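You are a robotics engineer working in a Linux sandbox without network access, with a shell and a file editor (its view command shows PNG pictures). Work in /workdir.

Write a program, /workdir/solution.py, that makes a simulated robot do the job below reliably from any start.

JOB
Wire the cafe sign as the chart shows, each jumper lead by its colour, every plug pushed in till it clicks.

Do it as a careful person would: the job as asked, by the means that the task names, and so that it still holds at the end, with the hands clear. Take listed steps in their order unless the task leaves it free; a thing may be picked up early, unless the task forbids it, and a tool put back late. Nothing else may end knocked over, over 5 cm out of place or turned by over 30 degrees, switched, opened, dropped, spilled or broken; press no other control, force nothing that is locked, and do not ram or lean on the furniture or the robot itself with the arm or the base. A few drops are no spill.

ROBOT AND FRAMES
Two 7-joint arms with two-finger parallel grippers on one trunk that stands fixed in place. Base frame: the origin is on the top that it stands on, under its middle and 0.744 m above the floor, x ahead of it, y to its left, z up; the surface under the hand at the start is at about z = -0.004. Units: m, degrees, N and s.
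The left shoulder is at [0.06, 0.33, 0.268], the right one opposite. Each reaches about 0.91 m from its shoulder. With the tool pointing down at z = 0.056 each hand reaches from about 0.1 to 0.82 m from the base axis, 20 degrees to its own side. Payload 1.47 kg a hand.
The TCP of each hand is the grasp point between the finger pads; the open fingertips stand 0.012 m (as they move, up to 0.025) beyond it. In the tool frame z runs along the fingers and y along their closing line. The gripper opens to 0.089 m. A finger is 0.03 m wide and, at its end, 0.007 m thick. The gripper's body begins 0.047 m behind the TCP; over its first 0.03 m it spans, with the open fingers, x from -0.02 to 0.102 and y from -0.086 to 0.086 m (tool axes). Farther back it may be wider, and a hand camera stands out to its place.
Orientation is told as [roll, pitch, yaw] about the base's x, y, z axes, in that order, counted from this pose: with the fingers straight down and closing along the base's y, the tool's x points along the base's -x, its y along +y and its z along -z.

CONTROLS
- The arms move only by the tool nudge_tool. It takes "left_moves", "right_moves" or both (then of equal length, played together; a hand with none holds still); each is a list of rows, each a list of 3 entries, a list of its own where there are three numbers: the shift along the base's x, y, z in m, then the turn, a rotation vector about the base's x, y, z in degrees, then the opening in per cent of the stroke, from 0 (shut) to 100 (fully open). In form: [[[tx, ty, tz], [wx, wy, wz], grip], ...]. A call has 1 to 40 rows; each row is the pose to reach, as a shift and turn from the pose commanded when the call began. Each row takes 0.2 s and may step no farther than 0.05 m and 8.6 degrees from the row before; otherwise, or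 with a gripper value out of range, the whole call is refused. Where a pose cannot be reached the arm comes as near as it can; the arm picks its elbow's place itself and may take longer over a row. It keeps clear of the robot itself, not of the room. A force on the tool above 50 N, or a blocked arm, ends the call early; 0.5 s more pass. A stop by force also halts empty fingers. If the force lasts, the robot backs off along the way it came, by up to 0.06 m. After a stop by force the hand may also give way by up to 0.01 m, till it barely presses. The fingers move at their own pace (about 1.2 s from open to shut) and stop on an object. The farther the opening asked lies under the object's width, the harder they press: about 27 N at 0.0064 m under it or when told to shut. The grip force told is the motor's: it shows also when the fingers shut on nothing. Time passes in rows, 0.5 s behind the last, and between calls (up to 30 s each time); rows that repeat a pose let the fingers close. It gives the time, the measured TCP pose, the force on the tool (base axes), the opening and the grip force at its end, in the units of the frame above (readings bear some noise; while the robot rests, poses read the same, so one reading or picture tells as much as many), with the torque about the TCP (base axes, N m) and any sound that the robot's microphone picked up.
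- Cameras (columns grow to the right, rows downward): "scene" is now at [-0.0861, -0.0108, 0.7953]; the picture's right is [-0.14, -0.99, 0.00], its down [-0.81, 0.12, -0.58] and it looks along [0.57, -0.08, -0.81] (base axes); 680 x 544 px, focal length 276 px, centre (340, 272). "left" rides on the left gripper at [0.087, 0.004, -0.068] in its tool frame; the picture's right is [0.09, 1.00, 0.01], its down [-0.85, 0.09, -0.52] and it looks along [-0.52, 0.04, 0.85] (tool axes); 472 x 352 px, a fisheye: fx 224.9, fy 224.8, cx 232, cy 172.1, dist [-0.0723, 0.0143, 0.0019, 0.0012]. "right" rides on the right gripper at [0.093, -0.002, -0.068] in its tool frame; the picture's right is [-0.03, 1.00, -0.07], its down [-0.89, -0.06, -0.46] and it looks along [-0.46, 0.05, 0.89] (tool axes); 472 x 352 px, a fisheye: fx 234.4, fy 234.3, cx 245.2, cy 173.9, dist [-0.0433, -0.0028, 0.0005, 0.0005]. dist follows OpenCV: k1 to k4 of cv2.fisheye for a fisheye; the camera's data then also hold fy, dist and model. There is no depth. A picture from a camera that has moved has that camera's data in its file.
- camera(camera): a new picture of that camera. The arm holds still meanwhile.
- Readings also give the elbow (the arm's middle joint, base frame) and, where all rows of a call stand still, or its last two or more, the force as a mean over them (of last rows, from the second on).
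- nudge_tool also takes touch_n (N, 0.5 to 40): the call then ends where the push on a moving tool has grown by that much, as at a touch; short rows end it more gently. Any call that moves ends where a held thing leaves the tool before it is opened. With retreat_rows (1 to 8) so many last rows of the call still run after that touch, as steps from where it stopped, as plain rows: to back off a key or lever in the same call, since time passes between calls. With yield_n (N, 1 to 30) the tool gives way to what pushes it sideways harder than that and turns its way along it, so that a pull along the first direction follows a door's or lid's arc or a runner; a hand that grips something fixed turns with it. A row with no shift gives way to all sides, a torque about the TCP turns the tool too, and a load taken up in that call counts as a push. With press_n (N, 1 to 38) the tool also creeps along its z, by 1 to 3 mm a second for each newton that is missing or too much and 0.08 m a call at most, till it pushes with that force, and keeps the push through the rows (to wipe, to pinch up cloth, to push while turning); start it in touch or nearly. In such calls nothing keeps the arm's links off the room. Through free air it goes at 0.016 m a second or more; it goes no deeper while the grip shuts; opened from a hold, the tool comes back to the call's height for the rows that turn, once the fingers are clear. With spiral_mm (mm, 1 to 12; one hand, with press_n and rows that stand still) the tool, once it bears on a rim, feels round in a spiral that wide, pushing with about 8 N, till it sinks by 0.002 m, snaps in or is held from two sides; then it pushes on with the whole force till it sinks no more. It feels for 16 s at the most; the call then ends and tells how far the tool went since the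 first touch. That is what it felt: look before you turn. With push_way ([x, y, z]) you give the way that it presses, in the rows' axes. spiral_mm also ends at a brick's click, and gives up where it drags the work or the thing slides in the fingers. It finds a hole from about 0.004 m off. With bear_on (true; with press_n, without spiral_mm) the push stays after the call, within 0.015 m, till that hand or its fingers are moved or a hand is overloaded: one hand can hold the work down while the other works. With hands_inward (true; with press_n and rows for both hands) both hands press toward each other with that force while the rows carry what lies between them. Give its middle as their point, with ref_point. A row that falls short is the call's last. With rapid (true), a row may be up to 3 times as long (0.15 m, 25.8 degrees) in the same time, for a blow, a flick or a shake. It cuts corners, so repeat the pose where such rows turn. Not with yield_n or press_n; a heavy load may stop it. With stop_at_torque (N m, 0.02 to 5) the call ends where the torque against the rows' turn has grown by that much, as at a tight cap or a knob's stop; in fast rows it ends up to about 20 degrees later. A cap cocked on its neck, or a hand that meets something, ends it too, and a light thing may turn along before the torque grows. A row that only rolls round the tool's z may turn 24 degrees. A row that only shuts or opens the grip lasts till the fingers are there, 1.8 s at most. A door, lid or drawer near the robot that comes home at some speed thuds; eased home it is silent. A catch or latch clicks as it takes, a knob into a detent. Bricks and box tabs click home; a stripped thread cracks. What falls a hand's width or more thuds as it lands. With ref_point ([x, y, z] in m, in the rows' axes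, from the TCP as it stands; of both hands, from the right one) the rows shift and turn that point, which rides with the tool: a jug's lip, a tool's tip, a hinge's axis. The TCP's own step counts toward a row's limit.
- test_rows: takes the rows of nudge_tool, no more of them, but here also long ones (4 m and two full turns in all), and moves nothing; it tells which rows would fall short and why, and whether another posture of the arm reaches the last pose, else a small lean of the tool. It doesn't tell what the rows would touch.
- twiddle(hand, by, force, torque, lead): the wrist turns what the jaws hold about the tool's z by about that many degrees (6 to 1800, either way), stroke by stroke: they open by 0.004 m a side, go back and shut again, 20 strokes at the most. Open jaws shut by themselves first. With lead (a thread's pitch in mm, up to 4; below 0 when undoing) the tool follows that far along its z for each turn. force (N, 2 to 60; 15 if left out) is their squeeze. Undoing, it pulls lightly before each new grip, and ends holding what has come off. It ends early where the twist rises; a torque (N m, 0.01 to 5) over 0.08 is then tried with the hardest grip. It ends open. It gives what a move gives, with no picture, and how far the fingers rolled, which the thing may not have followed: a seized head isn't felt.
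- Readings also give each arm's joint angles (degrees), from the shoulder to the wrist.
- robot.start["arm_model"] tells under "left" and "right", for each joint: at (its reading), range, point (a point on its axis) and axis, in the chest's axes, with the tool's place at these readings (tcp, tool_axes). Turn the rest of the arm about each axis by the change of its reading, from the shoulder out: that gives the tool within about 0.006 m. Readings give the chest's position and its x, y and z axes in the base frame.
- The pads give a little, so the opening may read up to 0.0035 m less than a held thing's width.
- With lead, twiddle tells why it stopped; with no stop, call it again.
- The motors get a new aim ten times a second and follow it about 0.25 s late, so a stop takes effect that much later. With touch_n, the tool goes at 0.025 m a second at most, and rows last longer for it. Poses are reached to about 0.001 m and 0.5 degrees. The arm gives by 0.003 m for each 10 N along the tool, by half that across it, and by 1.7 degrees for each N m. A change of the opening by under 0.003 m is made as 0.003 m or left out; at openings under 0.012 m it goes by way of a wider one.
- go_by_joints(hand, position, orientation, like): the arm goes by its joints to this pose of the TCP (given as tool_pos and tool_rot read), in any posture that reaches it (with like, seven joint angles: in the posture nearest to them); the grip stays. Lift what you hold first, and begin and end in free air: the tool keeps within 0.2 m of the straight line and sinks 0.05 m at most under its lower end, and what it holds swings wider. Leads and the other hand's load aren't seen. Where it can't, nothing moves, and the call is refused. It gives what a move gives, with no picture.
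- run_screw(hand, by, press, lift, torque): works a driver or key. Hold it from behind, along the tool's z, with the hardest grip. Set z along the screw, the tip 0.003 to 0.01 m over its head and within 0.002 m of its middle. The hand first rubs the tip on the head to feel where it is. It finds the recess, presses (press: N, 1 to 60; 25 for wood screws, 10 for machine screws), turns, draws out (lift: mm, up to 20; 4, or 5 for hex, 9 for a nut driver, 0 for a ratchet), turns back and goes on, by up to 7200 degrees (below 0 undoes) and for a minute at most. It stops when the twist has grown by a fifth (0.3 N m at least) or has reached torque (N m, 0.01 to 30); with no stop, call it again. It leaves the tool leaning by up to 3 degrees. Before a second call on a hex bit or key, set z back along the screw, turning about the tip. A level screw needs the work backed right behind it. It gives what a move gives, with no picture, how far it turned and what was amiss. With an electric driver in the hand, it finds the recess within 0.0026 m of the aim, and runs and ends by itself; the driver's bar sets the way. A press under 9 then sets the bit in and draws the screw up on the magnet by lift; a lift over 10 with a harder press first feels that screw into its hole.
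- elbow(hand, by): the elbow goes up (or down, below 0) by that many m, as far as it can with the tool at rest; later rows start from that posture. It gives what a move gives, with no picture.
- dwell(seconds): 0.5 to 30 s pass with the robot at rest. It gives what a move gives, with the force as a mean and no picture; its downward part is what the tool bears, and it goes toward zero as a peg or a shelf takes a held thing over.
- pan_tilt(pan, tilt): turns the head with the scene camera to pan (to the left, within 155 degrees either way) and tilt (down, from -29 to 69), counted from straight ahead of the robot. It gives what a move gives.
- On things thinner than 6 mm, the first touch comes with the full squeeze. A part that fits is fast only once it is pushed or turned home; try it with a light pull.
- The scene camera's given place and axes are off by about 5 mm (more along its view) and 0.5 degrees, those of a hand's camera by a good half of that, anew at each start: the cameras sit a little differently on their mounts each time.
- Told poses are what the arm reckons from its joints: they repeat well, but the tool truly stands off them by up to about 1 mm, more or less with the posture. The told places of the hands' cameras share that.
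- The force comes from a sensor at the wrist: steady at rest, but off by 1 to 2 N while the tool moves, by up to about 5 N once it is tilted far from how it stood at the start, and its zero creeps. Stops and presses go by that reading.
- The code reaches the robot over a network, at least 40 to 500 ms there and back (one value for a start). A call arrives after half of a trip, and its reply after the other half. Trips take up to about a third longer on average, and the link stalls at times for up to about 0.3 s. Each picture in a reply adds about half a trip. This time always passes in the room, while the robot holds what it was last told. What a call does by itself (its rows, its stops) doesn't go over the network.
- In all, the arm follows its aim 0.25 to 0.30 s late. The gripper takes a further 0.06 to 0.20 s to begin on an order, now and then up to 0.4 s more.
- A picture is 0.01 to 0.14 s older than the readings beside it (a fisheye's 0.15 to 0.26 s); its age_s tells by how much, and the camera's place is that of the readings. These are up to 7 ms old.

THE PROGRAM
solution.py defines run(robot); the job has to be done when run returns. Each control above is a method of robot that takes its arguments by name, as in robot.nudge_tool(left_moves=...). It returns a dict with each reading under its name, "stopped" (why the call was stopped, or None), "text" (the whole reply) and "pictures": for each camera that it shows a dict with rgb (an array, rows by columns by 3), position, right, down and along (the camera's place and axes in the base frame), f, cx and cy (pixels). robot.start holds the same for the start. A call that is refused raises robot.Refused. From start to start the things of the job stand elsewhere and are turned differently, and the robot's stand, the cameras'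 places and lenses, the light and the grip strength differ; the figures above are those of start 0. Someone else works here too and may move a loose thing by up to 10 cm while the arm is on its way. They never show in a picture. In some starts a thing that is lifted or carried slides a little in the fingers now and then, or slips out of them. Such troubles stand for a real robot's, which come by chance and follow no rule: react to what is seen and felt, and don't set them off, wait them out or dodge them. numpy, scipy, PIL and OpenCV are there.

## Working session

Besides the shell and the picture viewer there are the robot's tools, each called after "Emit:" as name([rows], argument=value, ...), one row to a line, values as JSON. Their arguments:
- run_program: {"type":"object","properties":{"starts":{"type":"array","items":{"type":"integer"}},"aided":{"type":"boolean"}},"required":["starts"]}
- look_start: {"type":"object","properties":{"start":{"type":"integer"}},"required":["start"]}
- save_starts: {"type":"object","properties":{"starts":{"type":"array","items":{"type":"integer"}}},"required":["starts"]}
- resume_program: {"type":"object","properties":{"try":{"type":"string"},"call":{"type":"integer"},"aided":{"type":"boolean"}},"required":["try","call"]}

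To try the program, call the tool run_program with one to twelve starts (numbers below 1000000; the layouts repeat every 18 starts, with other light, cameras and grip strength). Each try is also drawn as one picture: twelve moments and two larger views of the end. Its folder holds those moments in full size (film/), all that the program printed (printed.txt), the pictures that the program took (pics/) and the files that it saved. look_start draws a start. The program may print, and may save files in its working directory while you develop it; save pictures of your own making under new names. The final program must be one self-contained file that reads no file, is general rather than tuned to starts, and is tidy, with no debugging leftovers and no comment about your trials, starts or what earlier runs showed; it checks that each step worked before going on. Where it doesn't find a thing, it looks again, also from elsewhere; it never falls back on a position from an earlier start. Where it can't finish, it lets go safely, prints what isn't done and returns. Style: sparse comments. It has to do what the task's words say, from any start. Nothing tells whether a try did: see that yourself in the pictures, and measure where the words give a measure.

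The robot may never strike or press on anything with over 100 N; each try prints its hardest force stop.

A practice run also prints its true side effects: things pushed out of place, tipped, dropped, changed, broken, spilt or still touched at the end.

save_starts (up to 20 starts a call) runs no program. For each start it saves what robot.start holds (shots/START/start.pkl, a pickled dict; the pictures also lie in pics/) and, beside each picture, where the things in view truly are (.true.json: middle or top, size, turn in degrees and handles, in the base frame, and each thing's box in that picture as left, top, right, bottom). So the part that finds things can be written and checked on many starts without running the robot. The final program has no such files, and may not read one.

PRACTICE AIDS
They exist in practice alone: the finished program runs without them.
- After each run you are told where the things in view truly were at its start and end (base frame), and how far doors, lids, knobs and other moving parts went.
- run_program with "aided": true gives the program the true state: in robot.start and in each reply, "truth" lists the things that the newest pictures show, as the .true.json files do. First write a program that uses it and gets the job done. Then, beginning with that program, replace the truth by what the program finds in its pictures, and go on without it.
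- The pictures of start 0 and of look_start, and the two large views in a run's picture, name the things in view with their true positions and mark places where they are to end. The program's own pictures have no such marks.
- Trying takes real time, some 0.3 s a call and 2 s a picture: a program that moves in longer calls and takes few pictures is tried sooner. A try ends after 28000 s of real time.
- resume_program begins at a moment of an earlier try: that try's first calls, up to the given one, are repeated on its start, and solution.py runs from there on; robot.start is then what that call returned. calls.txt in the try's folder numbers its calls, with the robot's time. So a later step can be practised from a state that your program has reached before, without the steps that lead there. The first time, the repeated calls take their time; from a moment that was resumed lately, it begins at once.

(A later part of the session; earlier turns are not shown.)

```bash
cd /workdir && sed -n 1,330p src/h_job.py
```

```text
# ---------------------------------------------------------------- the job

OPEN, WIDE_OPEN = 0.027, 0.04
TRAY_FLOOR = 0.005
HOME_HEIGHT, CHECK_HEIGHT, WAIT_HEIGHT, HANG_HEIGHT = 0.012, 0.085, 0.13, 0.15
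# Place along the sign, distance, azimuth and tilt of each line of sight.
SURVEY = [(-0.07, 0.27, 180, -15), (0.12, 0.27, 180, -15), (0, 0.3, -90, 25), (0, 0.2, 0, 5), (0.02, 0.27, 90, -35),
          (0.05, 0.24, 45, -20), (0.05, 0.3, -30, 15), (0.05, 0.22, 135, 0)]
SPOTS = [(hand, y) for y in (0.1, 0.33, 0.47) for hand in HANDS]
LEANS = np.radians(range(-180, 180, 15))


def reach_for(plug, azimuth, holder):
    """The way to a plug that hangs from a holder; where the hand's back would meet the cable, it leans aside."""
    aside = heading(azimuth + np.pi / 2)
    slant = plug.axis @ aside
    if plug.axis @ heading(azimuth) > 0 and abs(slant) < 0.25:
        side = np.sign(slant + 1.5 * (holder - plug.centre) @ aside)
        plug = Plug(plug.centre, plug.axis + (0.25 * side - slant) * aside)
    return [ALONG.around(plug, azimuth, 0.03 * heading(azimuth) + 0.025 * UP), ALONG.around(plug, azimuth)]


class Course:
    """One hand's poses with a lead.

    The giver picks the lead up by one plug, and the other hand catches the plug that hangs below.
    They swap heights, the giver lets go and catches its own plug likewise, and both plug in."""

    def __init__(self, place, sign, name, mate, lean, offer=None):
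        self.place, self.name, self.hole, self.lean = place, name, sign.socket(name), lean
        self.giver, self.tried = offer is not None, []
        away = unit(self.hole - sign.socket(mate))
        self.rise = [self.pose(ALONG, 0.03, 0.09, -0.4, 0.04 * away), self.pose(ALONG, 0.06, 0.197, 0)]
        self.ready, self.swap = self.pose(ALONG, 0.1, 0.06), self.rise
        if self.giver:
            self.ready = ACROSS.pose(place + 0.06 * heading(lean + offer) + 0.205 * UP, lean + offer, -0.75)
            self.swap = [self.pose(ACROSS, 0.06, 0.11, -0.75, 0.05 * away), self.pose(ACROSS, 0.03, 0.015, -0.8)]
        self.stand_off = self.pose(ALONG, 0.07, 0.045)
        self.lookouts = [self.pose(ALONG, 0.04, 0.04, shift=aside * heading(lean + np.pi / 2)) for aside in (0.1, -0.1)]
        self.abreast = self.pose(ALONG, 0.02, 0.02, shift=0.055 * away)

    def pose(self, hold, out, up, tilt=None, shift=0.0):
        return hold.pose(self.place + out * heading(self.lean) + up * UP + shift, self.lean, tilt)

    def spun(self, pose, angle):
        """A pose turned about the hanging lead's plumb line."""
        return self.place + turn(angle * UP) @ (pose[0] - self.place), turn(angle * UP) @ pose[1]

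    def above(self, hold, height, out=0.02):
        return hold.pose(self.hole + out * heading(self.lean) + height * UP, self.lean)

    def outward(self, hold):
        return [self.above(hold, height, 0.05) for height in (0.075, 0.16)]

    def way(self):
        """All the poses, in step with those of the other hand's course."""
        catch = [self.stand_off, self.lookouts[0], self.stand_off, self.lookouts[1], self.stand_off, self.pose(ALONG, 0, 0)]
        if self.giver:
            passing = [self.ready] * len(catch) + self.swap + catch
        else:
            passing = catch + self.swap + self.swap[-1:] * len(catch)
        inward = [self.above(ALONG, WAIT_HEIGHT), self.above(ALONG, HOME_HEIGHT, 0)]
        return [self.ready, *passing, self.abreast, *inward, *self.outward(ALONG)]


class Job:
    def __init__(self, robot):
        self.rig = Rig(robot)
        self.sign = self.chart = self.face = self.colour = None
        self.signs, self.views, self.holds, self.courses = {}, {}, {}, {}
        self.wiring, self.plugged, self.misses = [], [], []

    def refurnish(self):
        wired = [ends for _, *ends in self.wiring if all(name in self.plugged for name in ends)]
        self.rig.furnish(self.sign, self.chart, wired)

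    # ------------------------------------------------------------ looking

    def overlook(self):
        """Finds the sign and the chart roughly with the head's camera."""
        rig = self.rig
        for head in (None, None, (0, 55), (20, 50), (-20, 50)):
            if head:
                rig.call("pan_tilt", pan=head[0], tilt=head[1])
            scene = rig.look("scene")
            (self.sign, match), (self.chart, outline) = find_sign(scene), find_chart(scene)
            say('overlook', match, outline)
            self.refurnish()
            if not rig.park(*HANDS) and match > 0.45 and outline > 0.15:
                return
        raise Trouble("the sign or its chart can't be found")

    def calibrate(self, hand):
        """Finds the sockets and the error of this hand's camera from several sides; gives the views."""
        rig, side, sightings = self.rig, SIDE[hand], []
        rig.grip(hand, OPEN)
        for across, distance, azimuth, tilt in SURVEY:
            azimuth = np.degrees(self.sign.yaw) + side * azimuth
            view = rig.look_at(hand, self.sign.place((0.02, side * across, 0)), distance, azimuth, tilt)
            holes = view and spot_holes(view, self.sign)
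            if holes:
                sightings.append((view, holes))
            if len(sightings) == 5:
                break
        if len(sightings) < 3:
            raise Trouble("the sockets can't be made out")
        self.sign, rig.mount[hand], sag = fit_sign(self.sign, sightings)
        say('sign', hand, self.sign.origin, self.sign.yaw, self.sign.scale, rig.mount[hand], sag, [len(h) for _, h in sightings])
        self.signs[hand] = self.sign
        if sag > 0.004 or norm(self.signs["left"].origin - self.sign.origin) > 0.005:
            raise Trouble("the views of the sign don't agree")
        self.refurnish()
        views = [view.remount(rig.mount[hand]) for view, _ in sightings]
        rig.cast[hand] *= colour_cast(views, self.sign)
        return views

    def survey(self):
        self.overlook()
        views = []
        for hand in HANDS:
            views += self.calibrate(hand)
            for spot in SPOTS[2:]:
                if spot[0] == hand:
                    self.look_down(spot, 90)
        self.face = Face(views, self.sign)
        for distance, hand in itertools.product((0.28, 0.24, 0.32), HANDS[::-1]):
            view = self.rig.look_at(hand, self.chart.place(0, 0.18), distance, np.degrees(self.chart.yaw), -49, 10)
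            self.wiring = view and read_chart(view, self.chart) or []
            say(self.wiring)
            if self.wiring:
                return
        raise Trouble("the chart can't be read")

    def follow_sign(self, views):
        """Whether the sign has been moved; if so, its new place is noted."""
        signs = self.signs
        for step, reach, angles in ((3, 132, np.arange(-30, 31, 1.5)), (1, 6, np.arange(-2, 2.1, 0.25))):
            shift, angle, match = self.face.locate([(views[hand], signs[hand]) for hand in views], step, reach, angles)
            signs = {hand: sign.moved(shift, angle) for hand, sign in signs.items()}
        way = norm(signs["right"].origin - self.sign.origin) + 0.1 * abs(signs["right"].yaw - self.sign.yaw)
        say('follow', match, way)
        if match < 0.45 or way < 0.0025:
            return False
        self.signs, self.sign = signs, signs["right"]
        for course in self.courses.values():
            course.hole = self.sign.socket(course.name)
        self.refurnish()
        return True

    def sighting(self, camera, view, dodge):
        """A view of the other hand's lead; a white one dodges for a second picture, which sets it off from the white print."""
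        rig, hand, sighting = self.rig, OTHER[camera], Sighting(view, self.colour)
        place, axes = rig.pose(hand)
        away = {hand: [(place + dodge, axes)] * 2}
        if self.colour == "white" and rig.can_glide(away):
            rig.glide(away, 0.01)
            sighting.against(rig.look(camera))
            say('dodge')
            rig.glide({hand: [(place, axes)] * 2}, 0.01)
        return sighting

    def ground(self, points):
        u, v, _ = np.moveaxis(self.sign.local(points), -1, 0)
        height = self.rig.table + TRAY_FLOOR
        for name, (_, top) in BLOCKS.items():
            height = np.where(within(name, u, v), self.sign.place(top)[2], height)
        return height

    def lying(self, view, place, reach, screens=()):
        sightings = (Sighting(each, self.colour) for each in (view, self.face.bare(self.sign)))
        plugs = find_lying(*sightings, place, reach, self.ground, screens)
        say('lying', self.colour, reach, [(p.centre.round(4).tolist(), round(float(p.score), 2)) for p in plugs[:4]])
        return [plug for plug in plugs if plug.score > 0.55]

    def missed(self, plug):
        return sum(norm(plug.centre - place) < 0.012 for place in self.misses)

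    def look_down(self, spot, azimuth):
        hand, y = spot
        place = np.array([0.44, SIDE[hand] * y, self.rig.table])
        view = self.rig.look_at(hand, place, 0.33, SIDE[hand] * azimuth, 0)
        tool, axes = self.rig.pose(hand)
        screens = [(tool - 0.025 * axes[:, 2], axes, np.array([0.016, 0.03, 0.05])),
                   (tool - 0.075 * axes[:, 2], axes, np.array([0.035, 0.075, 0.04]))]
        screens += [(centre, frame, half + 0.009 * (y > 0.2)) for centre, frame, half in self.sign.boxes()]
        screens += [(centre, frame, half + 0.012) for centre, frame, half in self.chart.boxes()]
        self.views[spot] = view and (view, place, 0.27, screens)

    def plugs_at(self, spot):
        plugs = self.lying(*self.views[spot]) if self.views.get(spot) else []
        return [plug for plug in plugs if self.missed(plug) < 3][:3]

    def search(self):
        """The lead's plugs, each with its footholds; it is looked for first where it was last seen."""
        found = []
        spots = sorted(SPOTS, key=lambda spot: -sum(plug.score - 0.5 for plug in self.plugs_at(spot)[:2]))
        for looks, (azimuth, spot) in enumerate(itertools.product((90, 0, 150), spots)):
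            self.look_down(spot, azimuth)
            found += [(plug, footholds(self.views[spot][0], plug)) for plug in self.plugs_at(spot)
                      if all(norm(plug.centre - known.centre) > 0.015 for known, _ in found)]
            best = max((plug.score for plug, _ in found), default=0)
            found = [(plug, places) for plug, places in found if plug.score > min(0.85 * best, 0.68)]
            if found and (best > 0.65 and len(found) + looks > 1 or looks >= len(spots) - 1):
                return sorted(found, key=lambda item: -item[0].score)[:2]
        self.misses.clear()
        raise Trouble("the lead can't be found")

    # ------------------------------------------------------------ planning

    def lean_costs(self, hand, hold, name, mate):
        """How awkward each lean at a socket is for the arm, and how near it brings the hand to the leads."""
        arm, hole, costs = self.rig.arms[hand], self.sign.socket(name), []
        for lean in LEANS:
            place, axes = hold.pose(hole + HOME_HEIGHT * UP, lean)
            gap = [(box_distance(place + arm.hand_balls @ axes.T, arch) - arm.hand_radii).min() for arch in self.rig.arches]
            strain = min((cost for cost, _ in self.rig.entries(hand, [(place, axes)])), default=np.inf)
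            costs.append(strain + 4 * shortfall(min(gap, default=1), 0.06)
                         + 8 * shortfall(abs(wrap(lean - bearing(self.sign.socket(mate) - hole))), 2.4))
        return np.array(costs)

    def plan(self, giver, ends):
        """The easiest pair of courses for a lead, and the postures to begin them in."""
        rig, options = self.rig, []

        @functools.cache
        def trial(hand, place, names, lean, offer):
            course, ways = Course(np.array(place), self.sign, *names, lean, offer), []
            for cost, q in rig.entries(hand, course.way()):
                if len(ways) < 4 and all(norm(q - other) > 0.45 for _, other, _ in ways):
                    ways.append((cost, q, rig.arms[hand].follow(q[None], between(course.way(), parts=3))[:, 0]))
            return course, ways

        for names in ((ends, ends[::-1]), (ends[::-1], ends)):
            costs = [zip(self.lean_costs(hand, ALONG, *own), LEANS) for hand, own in zip(HANDS, names)]
            options += [(a + b, names, (left, right)) for (a, left), (b, right) in itertools.product(*costs)]
        middle = (self.sign.socket(ends[0]) + self.sign.socket(ends[1])) / 2
        best = (np.inf, None)
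        for cost, names, leans in sorted(options):
            if cost >= best[0] - 1:
                break
            for x, offer in itertools.product((0.44, 0.49), (0, 0.5, -0.5)):
                place = (x, 0.4 * middle[1], middle[2] + HANG_HEIGHT)
                offers = [offer if hand == giver else None for hand in HANDS]
                courses, ways = zip(*map(trial, HANDS, (place, place), names, leans, offers))
                for strains, postures, trails in (zip(*pair) for pair in itertools.product(*ways)):
                    total = cost + sum(strains) / 2 + 0.3 * abs(offer)
                    gap = rig.apart("left", *trails).min() if total < best[0] else 0
                    total += 3 * shortfall(gap, 0.05)
                    if gap > 0.015 and total < best[0]:
                        best = (total, dict(zip(HANDS, courses)), dict(zip(HANDS, postures)))
                        note = (names[0], np.degrees(leans), total, np.array(strains), gap, x)
        if best[1] is None:
            raise Trouble("no way to the sockets")
        say('plan', *note)
        return best[1:]

    # ------------------------------------------------------------ handling

    def pick_up(self):
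        """Lifts the lead by one of its plugs; gives the hand that has it."""
        rig = self.rig
        found = self.search()
        top = np.mean([plug.centre for plug, _ in found], 0) * (1, 1, 0) + (rig.table + 0.34) * UP
        options = []
        for (plug, places), hand in itertools.product(found, HANDS):
            azimuth = bearing(plug.axis)
            way = [ACROSS.pose(plug.centre + above * UP, azimuth, 0) for above in (0.16, 0, 0.08)] + [ACROSS.pose(top, azimuth, -0.2)]
            doubt = 20 * places[0][0] + 10 * self.missed(plug) + 20 * max(0.7 - plug.score, 0)
            options += [(cost + doubt, hand, plug, places, way, posture) for cost, posture in rig.entries(hand, way)[:1]]
        if not options:
            self.misses += [plug.centre for plug, _ in found]
            raise Trouble("no way to the plug")
        _, hand, plug, places, way, posture = min(options, key=lambda option: option[0])
        say('pick', self.colour, hand, plug.centre, np.degrees(bearing(plug.axis)), [round(float(o[0]), 2) for o in options], [round(float(c[0][0]), 2) for _, c in found])
        self.misses.append(plug.centre)
        rig.park(OTHER[hand])
        rig.travel(hand, posture)
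        rig.glide({hand: [ACROSS.pose(plug.centre + 0.05 * UP, bearing(plug.axis), 0)] * 2})
        plugs = self.lying(rig.look(hand), plug.centre, 0.02)
        if not plugs:
            raise Trouble("the plug isn't there")
        self.straddle(hand, plugs[0], places)
        if not self.shut(hand, ACROSS):
            raise Trouble("the fingers missed the plug")
        if rig.state[hand + "_opening"] > 0.0148 and self.missed(plug) < 3:
            rig.grip(hand, OPEN)
            raise Trouble("the fingers have caught more than the plug")
        self.misses.clear()
        rig.glide({hand: way[2:]})
        return hand

    def straddle(self, hand, plug, places):
        """Sets the fingertips down at the first of these footholds where nothing stops them, and slides them round the plug."""
        rig, azimuth = self.rig, bearing(plug.axis)
        for _, ahead, aside in places:
            place = plug.centre + turn(azimuth * UP) @ (ahead, aside, 0)
            above, level, below = (ACROSS.pose(place + up * UP, azimuth, 0) for up in (0.016, 0, -0.011))
            rig.glide({hand: [above] * 2})
            rig.nudge({hand: between([above, below], 0.0015)}, touch_n=4)
            height = (rig.pose(hand)[0] - level[0])[2]
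            say('touch', height, np.array([ahead, aside]))
            if height < 0.003:
                rig.shift(hand, 0.0025 * UP)
                return rig.shift(hand, (np.clip(ahead, -0.008, 0) - ahead) * heading(azimuth), 0.002, touch_n=3)
            rig.glide({hand: [above]})
        raise Trouble("no room for the fingers beside the plug")

    def shut(self, hand, hold):
        self.holds[hand] = hold
        self.rig.grip(hand, 0)
        return self.has_plug(hand)

    def has_plug(self, hand):
        return 0.009 < self.rig.state[hand + "_opening"] < 0.021

    def seated(self):
        """The hands whose ends of the lead are plugged in."""
        return [hand for hand, course in self.courses.items() if course.name in self.plugged]

    def approach(self, hand, plug, twirled, twirls):
        """By how much more to twirl the hanging lead, and the azimuth from which to take its plug then."""
        course, holder = self.courses[hand], self.rig.pose(OTHER[hand])

        def cost(option):
            twirl, aside = option
            side = course.lean + aside - twirl
            # A pin that points toward the hand brings the hand's back against the cable.
            return (max(plug.axis @ heading(side), 0) + 0.08 * abs(aside) + 0.12 * abs(twirl) ** 0.5
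```

```bash
cd /workdir && sed -n 331,630p src/h_job.py
```

```text
                    + sum(shortfall(abs(side - twirled - tried), 1.2) for tried in course.tried))

        for twirl, aside in sorted(itertools.product(twirls, (0, 0.35, -0.35, 0.7, -0.7)), key=cost):
            upper, lower = course.spun(holder, twirl), Plug(*course.spun((plug.centre, plug.axis), twirl))
            way = [course.stand_off, *(course.lookouts if twirl else ()), course.stand_off,
                   *reach_for(lower, course.lean + aside, upper[0])]
            if self.rig.can_glide({hand: way, OTHER[hand]: [upper] * len(way)}):
                return twirl, course.lean + aside
        return 0, course.lean

    def catch(self, hand):
        """Takes the plug that hangs from the other hand."""
        rig, other, course = self.rig, OTHER[hand], self.courses[hand]
        holder, twirled, twirl = rig.pose(other), 0, 0
        for _ in range(6):
            rig.grip(hand, WIDE_OPEN)
            if not self.has_plug(other):
                raise Trouble("the lead has slipped out")
            sightings = []
            for lookout, seconds in zip(course.lookouts, (4, 0.5)):
                rig.glide({hand: [course.stand_off, lookout]})
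                rig.call("dwell", seconds=seconds)
                sightings.append(self.sighting(hand, rig.look(hand), 0.06 * UP))
            plug = find_hanging(sightings, course.place)
            say('hang', self.colour, 2, course.place, plug.centre, plug.axis, plug.score)
            rig.glide({hand: [course.stand_off]})
            seen = plug.score > 0.35
            twirls = ([0] if seen else []) + ([] if seen and twirl else [0.5, -0.5, 0.9, -0.9])
            twirl, azimuth = self.approach(hand, plug if seen else Plug(course.place, -UP), twirled, twirls)
            say('approach', twirl, azimuth - course.lean, plug.axis @ heading(azimuth - twirl))
            if twirl or not seen:
                twirled += twirl
                rig.glide({other: [course.spun(holder, twirled)]}, 0.01)
                continue
            rig.glide({hand: reach_for(plug, azimuth, rig.pose(other)[0])[:1] * 3})
            plug = find_hanging(sightings + [Sighting(rig.look(hand), self.colour, plug)], plug.centre)
            say('hang', self.colour, 3, course.place, plug.centre, plug.axis, plug.score)
            course.tried.append(azimuth - twirled)
            if plug.score < 0.3:
                continue
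            for _ in range(2):
                rig.glide({hand: reach_for(plug, azimuth, rig.pose(other)[0])[1:] * 2}, 0.01)
            hold = Hold.of(plug, rig.pose(hand))
            if self.shut(hand, Hold(hold.centre * (1, 0, 1), hold.axis * (1, 0, 1))):
                return rig.glide({hand: [course.pose(ALONG, 0, 0.01)], other: [holder]}, 0.02)
        raise Trouble("the hanging plug can't be caught")

    def side_view(self, hand):
        """A pose from which the other hand's camera sees this hand's plug from the side."""
        rig, other = self.rig, OTHER[hand]
        arm, (_, axes) = rig.arms[other], rig.pose(other)
        plug, across = self.holds[hand].plug(rig.pose(hand)), rig.pose(hand)[1][:, 1]
        options = []
        for radius, angle in itertools.product((0.075, 0.1, 0.125), LEANS):
            place = plug.centre + radius * heading(angle) + (WAIT_HEIGHT - CHECK_HEIGHT) * UP - axes @ ALONG.centre
            ray = (plug.centre - place) @ axes - arm.eye
            if unit(ray) @ arm.sight[:, 2] > 0.74 and unit(ray) @ unit(ALONG.centre - arm.eye) < 0.92:
                options.append((abs(unit(ray) @ axes.T @ across) * ramp(norm(ray), 0.08, 0.13) / (norm(ray) + 0.1), place))
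        for worth, place in sorted(options, key=lambda option: -option[0]):
            if worth > 1.3 and rig.can_glide({other: [(place, axes)]}):
                return place, axes
        return None

    def check(self, hand):
        """Looks whether the sign has moved, and how the plug sits in the fingers."""
        rig, other, course = self.rig, OTHER[hand], self.courses[hand]
        both = self.has_plug(other)
        for _ in range(3):
            waiting = {other: [self.courses[other].above(self.holds[other], WAIT_HEIGHT)]} if both else {}
            rig.glide({hand: [course.above(self.holds[hand], CHECK_HEIGHT)], **waiting}, 0.02)
            beside = both and self.side_view(hand)
            rig.glide({other: [beside] * 3} if beside else {})
            views = {camera: rig.look(camera) for camera in (other, hand)}
            moved = self.follow_sign(views)
            pose = rig.pose(hand)
            due = self.holds[hand].plug(pose)
            sightings = [Sighting(views[hand], self.colour, due)]
            if beside:
                views[other].eye += self.signs[hand].origin - self.signs[other].origin
                sightings.append(self.sighting(other, views[other], 0.04 * heading(course.lean)))
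                sightings[1].past_fingers(pose, rig.state[hand + "_opening"])
            rig.glide(waiting)
            if not moved:
                break
        plug = find_held(sightings, due, pose[1][:, 1])
        say('held', self.colour, hand, plug.centre, plug.axis, due.centre, due.axis, plug.score)
        if plug.score > 0.1:
            self.holds[hand] = Hold.of(plug, pose)
        elif beside and len(course.tried) < 3:
            self.holds[hand].failed = True
        if not (self.has_plug(hand) and self.holds[hand].is_fit()):
            raise Trouble("the plug sits badly in the fingers")

    def aim(self, hand, hold, target):
        """Brings the pin's tip to the target, and gives where it is."""
        for _ in range(4):
            self.rig.glide({hand: [hold.pose(target + PIN_TIP * UP, self.courses[hand].lean)] * 3}, 0.012)
            tip = hold.tip(self.rig.pose(hand))
            if norm((tip - target)[:2]) < 0.0005:
                break
        return tip

    def push_in(self, hand, pecks):
        """Feels for the socket's mouth and pushes the plug in; tells whether the socket has it."""
        rig, hold, course = self.rig, self.holds[hand], self.courses[hand]
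        hole = self.signs[hand].socket(course.name)
        funnel, swerve, jams = Funnel(hole, course.lean), np.zeros(3), 0
        rig.glide({hand: [course.above(hold, 0.04, 0)]}, 0.02)
        rig.clicked = False
        for _ in range(pecks):
            target = funnel.aim()
            above = self.aim(hand, hold, target - swerve + 0.0025 * UP)
            tip, entered = push_down(rig, hand, hold, target[2])
            say('peck', course.name, rig.clicked, (1000 * (target - hole)).round(1), (1000 * (above - hole)).round(1), (1000 * (tip - hole)).round(1))
            if rig.clicked:
                return True
            deepest = rig.pose(hand)
            if rig.shift(hand, max(above[2] - tip[2], 0.004) * UP, 0.0007, rest=2, touch_n=8)["stopped"]:
                return self.push_on(hand, deepest)
            funnel.stuck_at(tip)
            swerve, jams = (swerve + (tip - above) * (1, 1, 0)) / 2, jams + entered
            if jams > 1:
                break
        return False

    def push_on(self, hand, pose):
        """Takes a fresh grip of a plug that is fast in its socket without a click, and pushes again."""
        rig, hold = self.rig, self.holds[hand]
        for _ in range(3):
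            rig.glide({hand: [pose] * 3})
            rig.grip(hand, OPEN)
            rig.glide({hand: [ALONG.pose(hold.plug(pose).centre + 0.001 * UP, self.courses[hand].lean)] * 3})
            rig.grip(hand, 0)
            push_down(rig, hand, ALONG, ALONG.tip(rig.pose(hand))[2] + 0.006)
            hold, pose = ALONG, rig.pose(hand)
            if rig.clicked:
                return True
        print(f"Not sure: the {self.colour} plug holds in {self.courses[hand].name} but didn't click.")
        return True

    def plug_in(self, hand):
        rig, other = self.rig, OTHER[hand]
        for pecks in (4, 8, 14):
            self.check(hand)
            if self.has_plug(other):
                rig.glide({other: [self.courses[other].above(self.holds[other], CHECK_HEIGHT)]})
            if self.push_in(hand, pecks):
                self.plugged.append(self.courses[hand].name)
                rig.grip(hand, OPEN)
                rig.glide({hand: self.courses[hand].outward(self.holds[hand])})
                self.refurnish()
                return
        self.holds[hand].failed = True
        raise Trouble("the plug doesn't click in")

    def hang(self, hand):
        """Lets the lead hang from this hand, with the other one at its lower end."""
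        rig, other = self.rig, OTHER[hand]
        upper, lower = self.courses[hand], self.courses[other]
        if max(rig.pose(h)[0][2] for h in HANDS) < upper.place[2] + 0.06:
            rig.glide({h: [course.above(ALONG, HANG_HEIGHT), course.abreast] for h, course in self.courses.items()}, 0.02)
        ways = {hand: [upper.swap[0], upper.ready] if self.holds[hand] is ACROSS else upper.rise, other: lower.swap}
        if not self.has_plug(other):
            ways[other] = [lower.pose(ALONG, 0.1, 0.06), lower.stand_off]
        elif self.holds[other] is not ACROSS:
            ways[other] = [lower.abreast, lower.pose(ALONG, 0.01, 0.005)]
        if rig.pose(hand)[0][2] > ways[hand][0][0][2]:
            ways[hand] = ways[hand][-1:] * 2
        if upper.giver and not rig.can_glide(ways):
            raise Trouble("no room to hang the lead")
        rig.glide(ways, 0.02)

    def lay_down(self, hand):
        """Sets down what this hand holds, straight below it, and draws the hand back."""
        rig = self.rig
        if self.has_plug(hand) and not self.has_plug(OTHER[hand]):
            tip = self.holds[hand].tip(rig.pose(hand))
            rig.shift(hand, (self.ground(tip) + 0.008 - tip[2]) * UP, 0.015, touch_n=3)
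        rig.grip(hand, OPEN)
        place, axes = rig.pose(hand)
        for length in (0.12, 0.08, 0.04):
            way = {hand: [(place + length * unit(UP - axes[:, 2]), axes)]}
            if rig.can_glide(way):
                return rig.glide(way)

    def carry_aside(self, hand):
        """Trails the lead that hangs from this hand out beside the sign."""
        rig, options = self.rig, []
        for azimuth in LEANS[::3]:
            way = [ACROSS.pose(self.sign.place((ahead, SIDE[hand] * 0.35, up)), azimuth, -0.2)
                   for ahead, up in ((-0.07, 0.3), (-0.07, 0.17), (0.08, 0))]
            options += [(cost, way, posture) for cost, posture in rig.entries(hand, way)[:1]]
        if options:
            _, way, posture = min(options, key=lambda option: option[0])
            rig.shift(hand, max(way[0][0][2] - rig.pose(hand)[0][2], 0) * UP)
            rig.park(OTHER[hand])
            rig.travel(hand, posture, 0.33, 1.0)
            rig.glide({hand: way}, 0.02)

    def let_go(self):
        rig, loose, self.courses = self.rig, not self.seated(), {}
        for hand in sorted(HANDS, key=lambda hand: (self.has_plug(hand), rig.pose(hand)[0][2])):
            if loose and self.has_plug(hand) and not self.has_plug(OTHER[hand]):
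                self.attempt(self.carry_aside, hand)
            if rig.opening[hand] != OPEN or rig.pose(hand)[0][2] < rig.table + 0.15:
                self.lay_down(hand)

    def pull_out(self, hand):
        """Takes this hand's plug out of its socket again, while the other hand holds the sign down."""
        rig, other, courses = self.rig, OTHER[hand], self.courses
        self.lay_down(other)
        rig.grip(hand, OPEN)
        rig.glide({h: course.outward(ALONG)[-1:] * 3 for h, course in courses.items()})
        self.follow_sign({h: rig.look(h) for h in HANDS})
        hole, outward = self.signs[hand].socket(courses[hand].name), courses[hand].outward(ALONG)
        rig.glide({hand: outward[::-1] + [ALONG.pose(hole + HOME_HEIGHT * UP, courses[hand].lean)] * 2}, 0.012)
        rig.grip(other, 0)
        spots = [hole + radius * heading(angle) for radius in (0.035, 0.05, 0.07, 0.09, 0.12) for angle in LEANS]
        spots = [spot for spot in spots if self.ground(spot + 0.008 * np.array([heading(a) for a in LEANS])).min() > hole[2] - 0.005]
        ways = ([CORNER.pose(spot + up * UP, courses[other].lean) for up in (0.1, 0.004)] for spot in spots)
        way = next((way for way in ways if rig.can_glide({other: way})), None)
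        if not way:
            raise Trouble("no room to hold the sign down")
        rig.glide({other: way}, 0.015)
        rig.nudge({other: way[-1:] * 12}, press_n=25, push_way=[0, 0, -1], bear_on=True)
        if self.shut(hand, Hold(ALONG.centre, ALONG.axis)):
            rig.shift(hand, 0.028 * UP, 0.001, rest=2)
        if self.has_plug(hand) and norm(rig.force(hand)) < 12:
            self.plugged.remove(courses[hand].name)
        else:
            rig.grip(hand, OPEN)
        rig.shift(other, 0.025 * UP, 0.005)
        rig.glide({other: [way[0], courses[other].outward(ALONG)[-1]]}, 0.015)
        rig.glide({hand: outward}, 0.015)

    # ------------------------------------------------------------ the whole

    def advance(self, ends):
        """Takes the next step with a lead, from however it is now held, plugged in or lying."""
        rig, seated = self.rig, self.seated()
        holders = [hand for hand in HANDS if self.has_plug(hand)]
        ready = [hand for hand in holders if self.holds[hand].is_fit()]
        if len(ready + seated) == 2:
            if not seated:
                self.check(ready[0])
            self.plug_in(ready[-1])
        elif seated:
            self.pull_out(seated[0])
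        elif holders and self.courses:
            hand = (ready or holders)[0]
            self.hang(hand)
            self.catch(OTHER[hand])
            if ready:
                rig.glide({h: [course.abreast] for h, course in self.courses.items()}, 0.02)
        else:
            self.let_go()
            giver = self.pick_up()
            courses, postures = self.plan(giver, ends)
            rig.travel(giver, postures[giver], 0.4, 1.0)
            rig.travel(OTHER[giver], postures[OTHER[giver]])
            self.courses = courses
            self.catch(OTHER[giver])

    def attempt(self, step, *arguments):
        """Whether a step worked."""
        try:
            step(*arguments)
            return True
        except (Trouble, self.rig.robot.Refused) as trouble:
            say('trouble', trouble)
            print(f"{self.colour or 'survey'}: {trouble}")
            self.rig.call("dwell", seconds=1)
            return False

    def wire(self, colour, *ends):
        say('colour', colour)
        self.colour, self.misses, mishaps = colour, [], 0
        while mishaps < 15 and not set(ends) <= set(self.plugged):
            if not self.attempt(self.advance, ends):
                mishaps += 1
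                if mishaps % 5 == 0 and not self.seated():
                    self.attempt(self.let_go)
        self.attempt(self.let_go)

    def work(self):
        if not any(self.attempt(self.survey) for _ in range(3)):
            print("Not done: no lead is plugged in.")
        for lead in self.wiring:
            self.wire(*lead)
        self.attempt(self.rig.park, *HANDS)
        for colour, *ends in self.wiring:
            for name in set(ends) - set(self.plugged):
                print(f"Not done: the {colour} lead isn't in {name}.")


def run(robot):
    Job(robot).work()
```

```bash
cd /workdir && head -c 7000 runs/027_start5400/trace.txt | cut -c1-260; echo ......; grep -n '^#' runs/027_start5406/trace.txt | cut -c1-230 | grep -v -e lying -e ' hang ' -e peck -e follow -e approach -e held | head -90
```

```text
0 t=0.0 start None 
1 t=None camera scene 
# overlook 0.8513 0.2547
2 t=4.2 go_by_joints left  [0.4367, 0.2031, 0.339] [-1.3, -0.9, 46.2] F[0.3, 0.0, -0.2] op 0.0888 g0.0 q[46, -19, -23, 116, -8, 80, -108] dq 1.6
3 t=5.9 go_by_joints left  [0.4613, 0.3263, 0.3443] [-2.0, 0.6, 91.9] F[0.1, -0.3, 0.0] op 0.0888 g0.1 q[44, -22, -36, 115, -12, 81, -76] dq 2.2
4 t=7.5 go_by_joints left  [0.4514, 0.4521, 0.3337] [0.2, 1.2, 138.0] F[-0.1, -0.3, 0.1] op 0.0888 g0.0 q[44, -24, -50, 114, -17, 82, -44] dq 2.3
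5 t=9.4 go_by_joints left  [0.4073, 0.5684, 0.3062] [2.0, -2.1, -176.5] F[0.0, -0.2, -0.2] op 0.0888 g0.2 q[42, -26, -64, 112, -22, 83, -12] dq 2.5
6 t=11.0 go_by_joints right  [0.4166, -0.3224, 0.2975] [0.1, 1.5, -45.7] F[0.1, -0.1, 0.1] op 0.0888 g0.1 q[56, -34, -43, 127, -22, 81, -112] dq 2.0
7 t=12.6 go_by_joints right  [0.4318, -0.3998, 0.3002] [-1.8, 2.1, -91.3] F[0.0, -0.4, 0.2] op 0.0888 g0.1 q[52, -32, -50, 122, -22, 82, -79] dq 2.0
8 t=14.2 go_by_joints right  [0.4298, -0.4835, 0.3025] [-3.0, 0.3, -137.5] F[-0.2, -0.3, 0.2] op 0.0888 g0.1 q[47, -29, -57, 117, -22, 82, -45] dq 2.3
9 t=15.9 go_by_joints right  [0.4077, -0.5678, 0.3061] [-1.8, -2.1, 176.8] F[0.0, 0.1, 0.0] op 0.0888 g0.0 q[43, -26, -64, 112, -22, 83, -12] dq 2.4
10 t=None camera scene 
# overlook 0.8549 0.2536
11 t=20.1 nudge_tool left  [0.4076, 0.5682, 0.3061] [2.0, -2.1, -176.6] F[0.1, -0.3, -0.2] op 0.0271 g0.0
12 t=21.9 go_by_joints left  [0.5188, 0.3991, 0.3927] [-28.3, -28.0, 137.0] F[0.1, -0.7, -1.1] op 0.0271 g0.1 q[39, -4, -28, 101, -40, 90, -36] dq 1.5
13 t=24.3 go_by_joints left  [0.5655, 0.146, 0.3438] [-7.3, -57.9, 74.1] F[0.1, 0.0, -1.3] op 0.0271 g0.0 q[33, 18, 11, 89, -57, 97, -60] dq 0.6
14 t=26.0 go_by_joints left  [0.5092, -0.069, 0.2638] [29.3, -45.9, 5.7] F[0.1, 0.0, -1.4] op 0.0271 g0.1 q[30, 40, 47, 78, -73, 103, -84] dq 2.9
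15 t=27.7 go_by_joints left  [0.4662, -0.1699, 0.2565] [20.5, -23.4, -14.9] F[-0.1, -0.5, -0.8] op 0.0271 g0.1 q[24, 60, 82, 67, -88, 109, -107] dq 5.2 {'the left upper arm leant on something, up to 29 N': ''}
16 t=28.9 go_by_joints left  [0.4689, -0.1734, 0.2607] [18.2, -20.7, -16.1] F[0.0, -0.2, -0.7] op 0.0271 g0.0 q[23, 62, 88, 65, -90, 110, -110] dq 37.6 {'stopped': 'stopped (left hand): the arm was blocked (upper arm on something outside); the commanded pose i
# trouble the left arm was stopped: stopped (left hand): the arm was blocked (upper arm on something outside); the commanded pose is now the measured one
17 t=30.7 dwell None  {'the left upper arm leant on something, up to 35 N': '', 'hardest press of base, trunk or arm so far': '51 N', 'stops so far': 1}
18 t=None camera scene 
# overlook 0.8276 0.2729
19 t=35.2 go_by_joints left  [0.5103, -0.075, 0.2749] [27.3, -44.6, 6.1] F[0.3, 0.1, -1.1] op 0.0271 g0.1 q[30, 39, 47, 76, -72, 102, -86] dq 2.5 {'the left upper arm leant on something, up to 33 N': '', 'hardest press of base, trunk or arm so far': '51 N', 's
20 t=36.9 go_by_joints left  [0.5642, 0.1399, 0.3609] [-10.7, -56.8, 76.2] F[0.2, -0.3, -1.2] op 0.0271 g0.0 q[34, 17, 12, 88, -57, 97, -60] dq 0.3 {'hardest press of base, trunk or arm so far': '51 N', 'stops so far': 1}
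21 t=38.6 go_by_joints left  [0.5172, 0.398, 0.4077] [-29.6, -25.7, 137.5] F[0.3, -0.5, -1.0] op 0.0271 g0.0 q[39, -5, -26, 100, -40, 91, -35] dq 0.5 {'hardest press of base, trunk or arm so far': '51 N', 'stops so far': 1}
22 t=40.3 go_by_joints left  [0.4068, 0.5666, 0.3061] [2.0, -2.2, -176.7] F[-0.2, -0.1, -0.3] op 0.0271 g0.2 q[43, -26, -64, 112, -22, 83, -12] dq 2.4 {'hardest press of base, trunk or arm so far': '51 N', 'stops so far': 1}
23 t=None camera scene 
# overlook 0.8554 0.2569
24 t=44.5 nudge_tool left  [0.4071, 0.5675, 0.3063] [1.8, -2.2, -176.8] F[0.0, -0.3, 0.0] op 0.0271 g0.0 {'hardest press of base, trunk or arm so far': '51 N', 'stops so far': 1}
25 t=46.2 go_by_joints left  [0.5178, 0.4474, 0.389] [-10.9, -4.0, 135.9] F[-0.3, 0.1, -0.4] op 0.0271 g0.1 q[44, -10, -48, 99, -18, 82, -47] dq 0.8 {'hardest press of base, trunk or arm so far': '51 N', 'stops so far': 1}
26 t=48.6 go_by_joints left  [0.5923, 0.255, 0.3935] [-9.3, -14.5, 84.4] F[-0.2, -0.3, -0.6] op 0.0271 g0.0 q[44, 7, -32, 86, -12, 81, -83] dq 0.3 {'hardest press of base, trunk or arm so far': '51 N', 'stops so far': 1}
27 t=50.3 go_by_joints left  [0.598, 0.042, 0.3274] [2.1, -13.6, 29.5] F[-0.1, -0.3, -0.5] op 0.0271 g0.0 q[45, 24, -17, 72, -6, 80, -119] dq 0.9 {'hardest press of base, trunk or arm so far': '51 N', 'stops so far': 1}
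28 t=52.0 go_by_joints left  [0.533, -0.14, 0.2347] [0.2, -2.7, -20.1] F[0.5, -0.5, -0.6] op 0.0271 g0.2 q[45, 40, 0, 59, -1, 78, -155] dq 0.2 {'hardest press of base, trunk or arm so far': '51 N', 'stops so far': 1}
29 t=53.2 dwell None  {'hardest press of base, trunk or arm so far': '51 N', 'stops so far': 1}
30 t=None camera left 
31 t=55.4 go_by_joints left  [0.5389, 0.0516, 0.2355] [0.1, -3.0, -0.2] F[-0.2, 0.0, 0.1] op 0.0271 g0.1 q[30, 14, 2, 99, -2, 65, -148] dq 1.5 {'hardest press of base, trunk or arm so far': '51 N', 'stops so far': 1}
32 t=56.7 dwell None  {'hardest press of base, trunk or arm so far': '51 N', 'stops so far': 1}
33 t=None camera left 
34 t=58.8 go_by_joints left  [0.5188, 0.0757, 0.1891] [-9.0, 21.4, 40.6] F[0.5, -0.2, 0.8] op 0.0271 g0.1 q[33, 14, -14, 107, 30, 65, -133] dq 5.1 {'hardest press of base, trunk or arm so far': '51 N', 'stops so far': 1}
35 t=61.2 go_by_joints left  [0.5501, 0.1074, 0.1932] [-0.1, 45.3, 89.8] F[0.8, 0.4, 0.9] op 0.0271 g0.0 q[42, 14, -36, 116, 63, 64, -118] dq 3.3 {'hardest press of base, trunk or arm so far': '51 N', 'stops so far': 1}
36 t=62.4 dwell None  {'hardest press of base, trunk or arm so far': '51 N', 'stops so far': 1}
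37 t=None camera left 
38 t=65.4 go_by_joints left  [0.5146, 0.0697, 0.1929] [17.9, 27.3, 106.4] F[0.8, 0.4, 0.9] op 0.0271 g0.1 q[40, 14, -25, 111, 42, 66, -83] dq 0.7 {'hardest press of base, trunk or arm so far': '51 N', 'stops so far': 1}
39 t=67.1 go_by_joints left  [0.4996, 0.0493, 0.209] [15.0, 7.6, 118.0] F[0.4, 0.0, 0.2] op 0.0271 g0.0 q[38, 13, -13, 105, 21, 67, -47] dq 1.4 {'hardest press of base, trunk or arm so far': '51 N', 'stops so far': 1}
40 t=68.7 go_by_joints left  [0.5061, 0.0314, 0.2448] [0.1, 0.1, 134.8] F[0.0, -0.1, -0.2] op 0.0271 g0.0 q[34, 12, 0, 99, 0, 69, -12] dq 0.4 {'hardest press of base, trunk or arm so far': '51 N', 'stops so far': 1}
41 t=70.4 go_by_joints left  [0.4968, -0.0015, 0.1953] [-6.0, 8.0, 158.9] F[0.2, -0.2, -0.3] op 0.0271 g0.0 q[41, 13, -2, 108, -10, 54, 25] dq 1.5 {'hardest press of base, trunk or arm so far': '51 N', 'stops so far': 1}
42 t=72.2 go_by_joints left  [0.4627, -0.0432, 0.1503] [0.0, 17.4, -179.9] F[0.2, -0.1, -0.3] op 0.027
......
3:# overlook 0.8465 0.2889
13:# overlook 0.8467 0.2864
36:# sign left [0.4398, 0.1194, 0.0437] 0.0245 1.0251 [-0.0028, -0.0009, -0.0015, -0.0007, -0.002, 0.0031] 0.0003 [10, 9, 10, 10, 10]
70:# sign right [0.4392, 0.1187, 0.0449] 0.0233 1.0257 [0.0002, -0.0007, -0.0011, -0.0007, -0.0001, 0.0032] 0.0002 [10, 10, 9, 10, 7]
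81:# []
88:# []
95:# []
102:# []
109:# []
116:# []
117:# trouble the chart can't be read
120:# overlook 0.8351 0.3118
124:# overlook 0.8468 0.2856
147:# sign left [0.4398, 0.1195, 0.044] 0.024 1.0264 [-0.0028, -0.0007, -0.0021, -0.0009, -0.0024, 0.0034] 0.0003 [10, 9, 10, 10, 10]
181:# sign right [0.4393, 0.1187, 0.0447] 0.0239 1.0261 [0.0003, -0.0009, -0.0011, -0.0008, -0.0003, 0.0025] 0.0002 [10, 10, 9, 10, 7]
192:# []
199:# []
206:# []
213:# []
220:# [('red', 'SUPPLY', 'FLASHER IN'), ('yellow', 'FLASHER 1', 'LETTER C'), ('green', 'FLASHER 2', 'LETTER A'), ('blue', 'FLASHER 3', 'LETTER F'), ('white', 'FLASHER 4', 'LETTER E')]
221:# colour red
231:# pick red right [0.5894, -0.2362, 0.007] 20.7758 [0.24] [0.0, 0.03]
240:# touch -0.0039 [0.0, 0.0]
245:# plan ('FLASHER IN', 'SUPPLY') [60.0, -60.0] 0.7778 [0.6017, 0.3039] 0.0594 0.44
315:# push s stage 0 force [0.2, 0.6, 14.9]
335:# push s stage 0 force [0.3, -2.1, 12.3]
340:# colour yellow
352:# pick yellow left [0.5226, 0.4841, 0.007] -68.8787 [0.24, 1.35] [0.0, 0.05]
363:# touch -0.0038 [0.0, 0.0]
368:# plan ('FLASHER 1', 'LETTER C') [75.0, -135.0] 1.689 [0.2772, 0.4493] 0.0872 0.44
441:# push s stage 1 force [0.1, 1.5, 15.2]
461:# push s stage 0 force [1.7, -1.2, 10.6]
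466:# colour green
483:# pick green right [0.4127, -0.3629, 0.007] -119.4961 [0.43, 0.4] [0.0, 0.0]
491:# touch -0.0038 [0.0, 0.0]
496:# trouble no way to the sockets
516:# pick green right [0.5508, -0.249, 0.007] -121.883 [1.04] [0.0]
523:# touch -0.0047 [0.0, 0.0]
528:# trouble the fingers have caught more than the plug
550:# pick green right [0.4611, -0.1846, 0.0068] -124.1205 [10.42, 2.73] [0.0, 0.11]
563:# touch 0.0056 [-0.005, 0.006]
567:# touch 0.0058 [-0.02, 0.006]
571:# touch -0.0044 [0.01, 0.006]
576:# trouble no way to the sockets
603:# pick green right [0.5419, -0.2313, 0.007] -90.0915 [0.29] [0.0]
616:# touch -0.004 [0.0, 0.0]
621:# trouble no way to the sockets
638:# pick green right [0.539, -0.2357, 0.007] -90.7352 [0.26, 3.09] [0.01, 0.09]
645:# touch -0.004 [0.0, 0.0]
650:# trouble no way to the sockets
667:# pick green right [0.5316, -0.239, 0.007] -94.7996 [0.05, 6.18] [0.0, 0.23]
674:# touch -0.004 [0.0, 0.0]
679:# trouble no way to the sockets
696:# pick green right [0.536, -0.2376, 0.007] -102.1263 [0.13, 8.52] [0.0, 0.31]
703:# touch -0.0065 [0.0, 0.0]
708:# trouble the fingers have caught more than the plug
731:# pick green right [0.5363, -0.2381, 0.007] -102.458 [11.04] [0.03]
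744:# touch -0.0062 [0.0, 0.0]
749:# trouble the fingers have caught more than the plug
772:# pick green right [0.5364, -0.2373, 0.0069] -102.2793 [21.0] [0.03]
785:# touch -0.0067 [0.0, 0.0]
790:# trouble no way to the sockets
807:# pick green right [0.5342, -0.2363, 0.007] -76.4917 [0.07] [0.4, 0.0]
814:# touch -0.004 [0.0, 0.0]
819:# trouble no way to the sockets
836:# pick green right [0.532, -0.2397, 0.007] -102.1274 [0.14, 6.11] [0.0, 0.22]
843:# touch -0.0043 [0.0, 0.0]
848:# trouble no way to the sockets
865:# pick green right [0.5342, -0.239, 0.007] -103.1004 [0.14, 5.79] [0.0, 0.21]
872:# touch -0.0043 [0.0, 0.0]
877:# trouble no way to the sockets
894:# pick green right [0.5348, -0.2378, 0.007] -103.1973 [0.13, 5.95] [0.0, 0.22]
901:# touch -0.0048 [0.0, 0.0]
906:# trouble no way to the sockets
923:# pick green right [0.5355, -0.2381, 0.007] -107.2823 [0.17, 5.5] [0.0, 0.21]
930:# touch -0.0049 [0.0, 0.0]
935:# trouble no way to the sockets
952:# pick green right [0.5353, -0.2395, 0.007] -106.5931 [0.14, 5.54] [0.0, 0.2]
960:# touch -0.0071 [0.0, 0.0]
965:# trouble no way to the sockets
974:# colour blue
990:# pick blue left [0.507, 0.4311, 0.007] 25.8448 [0.16, 0.56] [0.0, 0.0]
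998:# touch -0.0038 [0.0, 0.0]
1003:# plan ('FLASHER 3', 'LETTER F') [45.0, -120.0] 1.9103 [0.665, 1.1274] 0.083 0.44
1069:# push N stage 0 force [-0.9, -2.9, 15.6]
1079:# push N stage 0 force [-0.3, -1.5, 14.1]
1091:# push N stage 0 force [-0.6, -2.5, 15.7]
1105:# push N stage 0 force [0.3, -0.2, 14.7]
1125:# push N stage 0 force [-0.6, -1.8, 14.2]
1138:# push N stage 0 force [-0.2, -2.2, 15.9]
```

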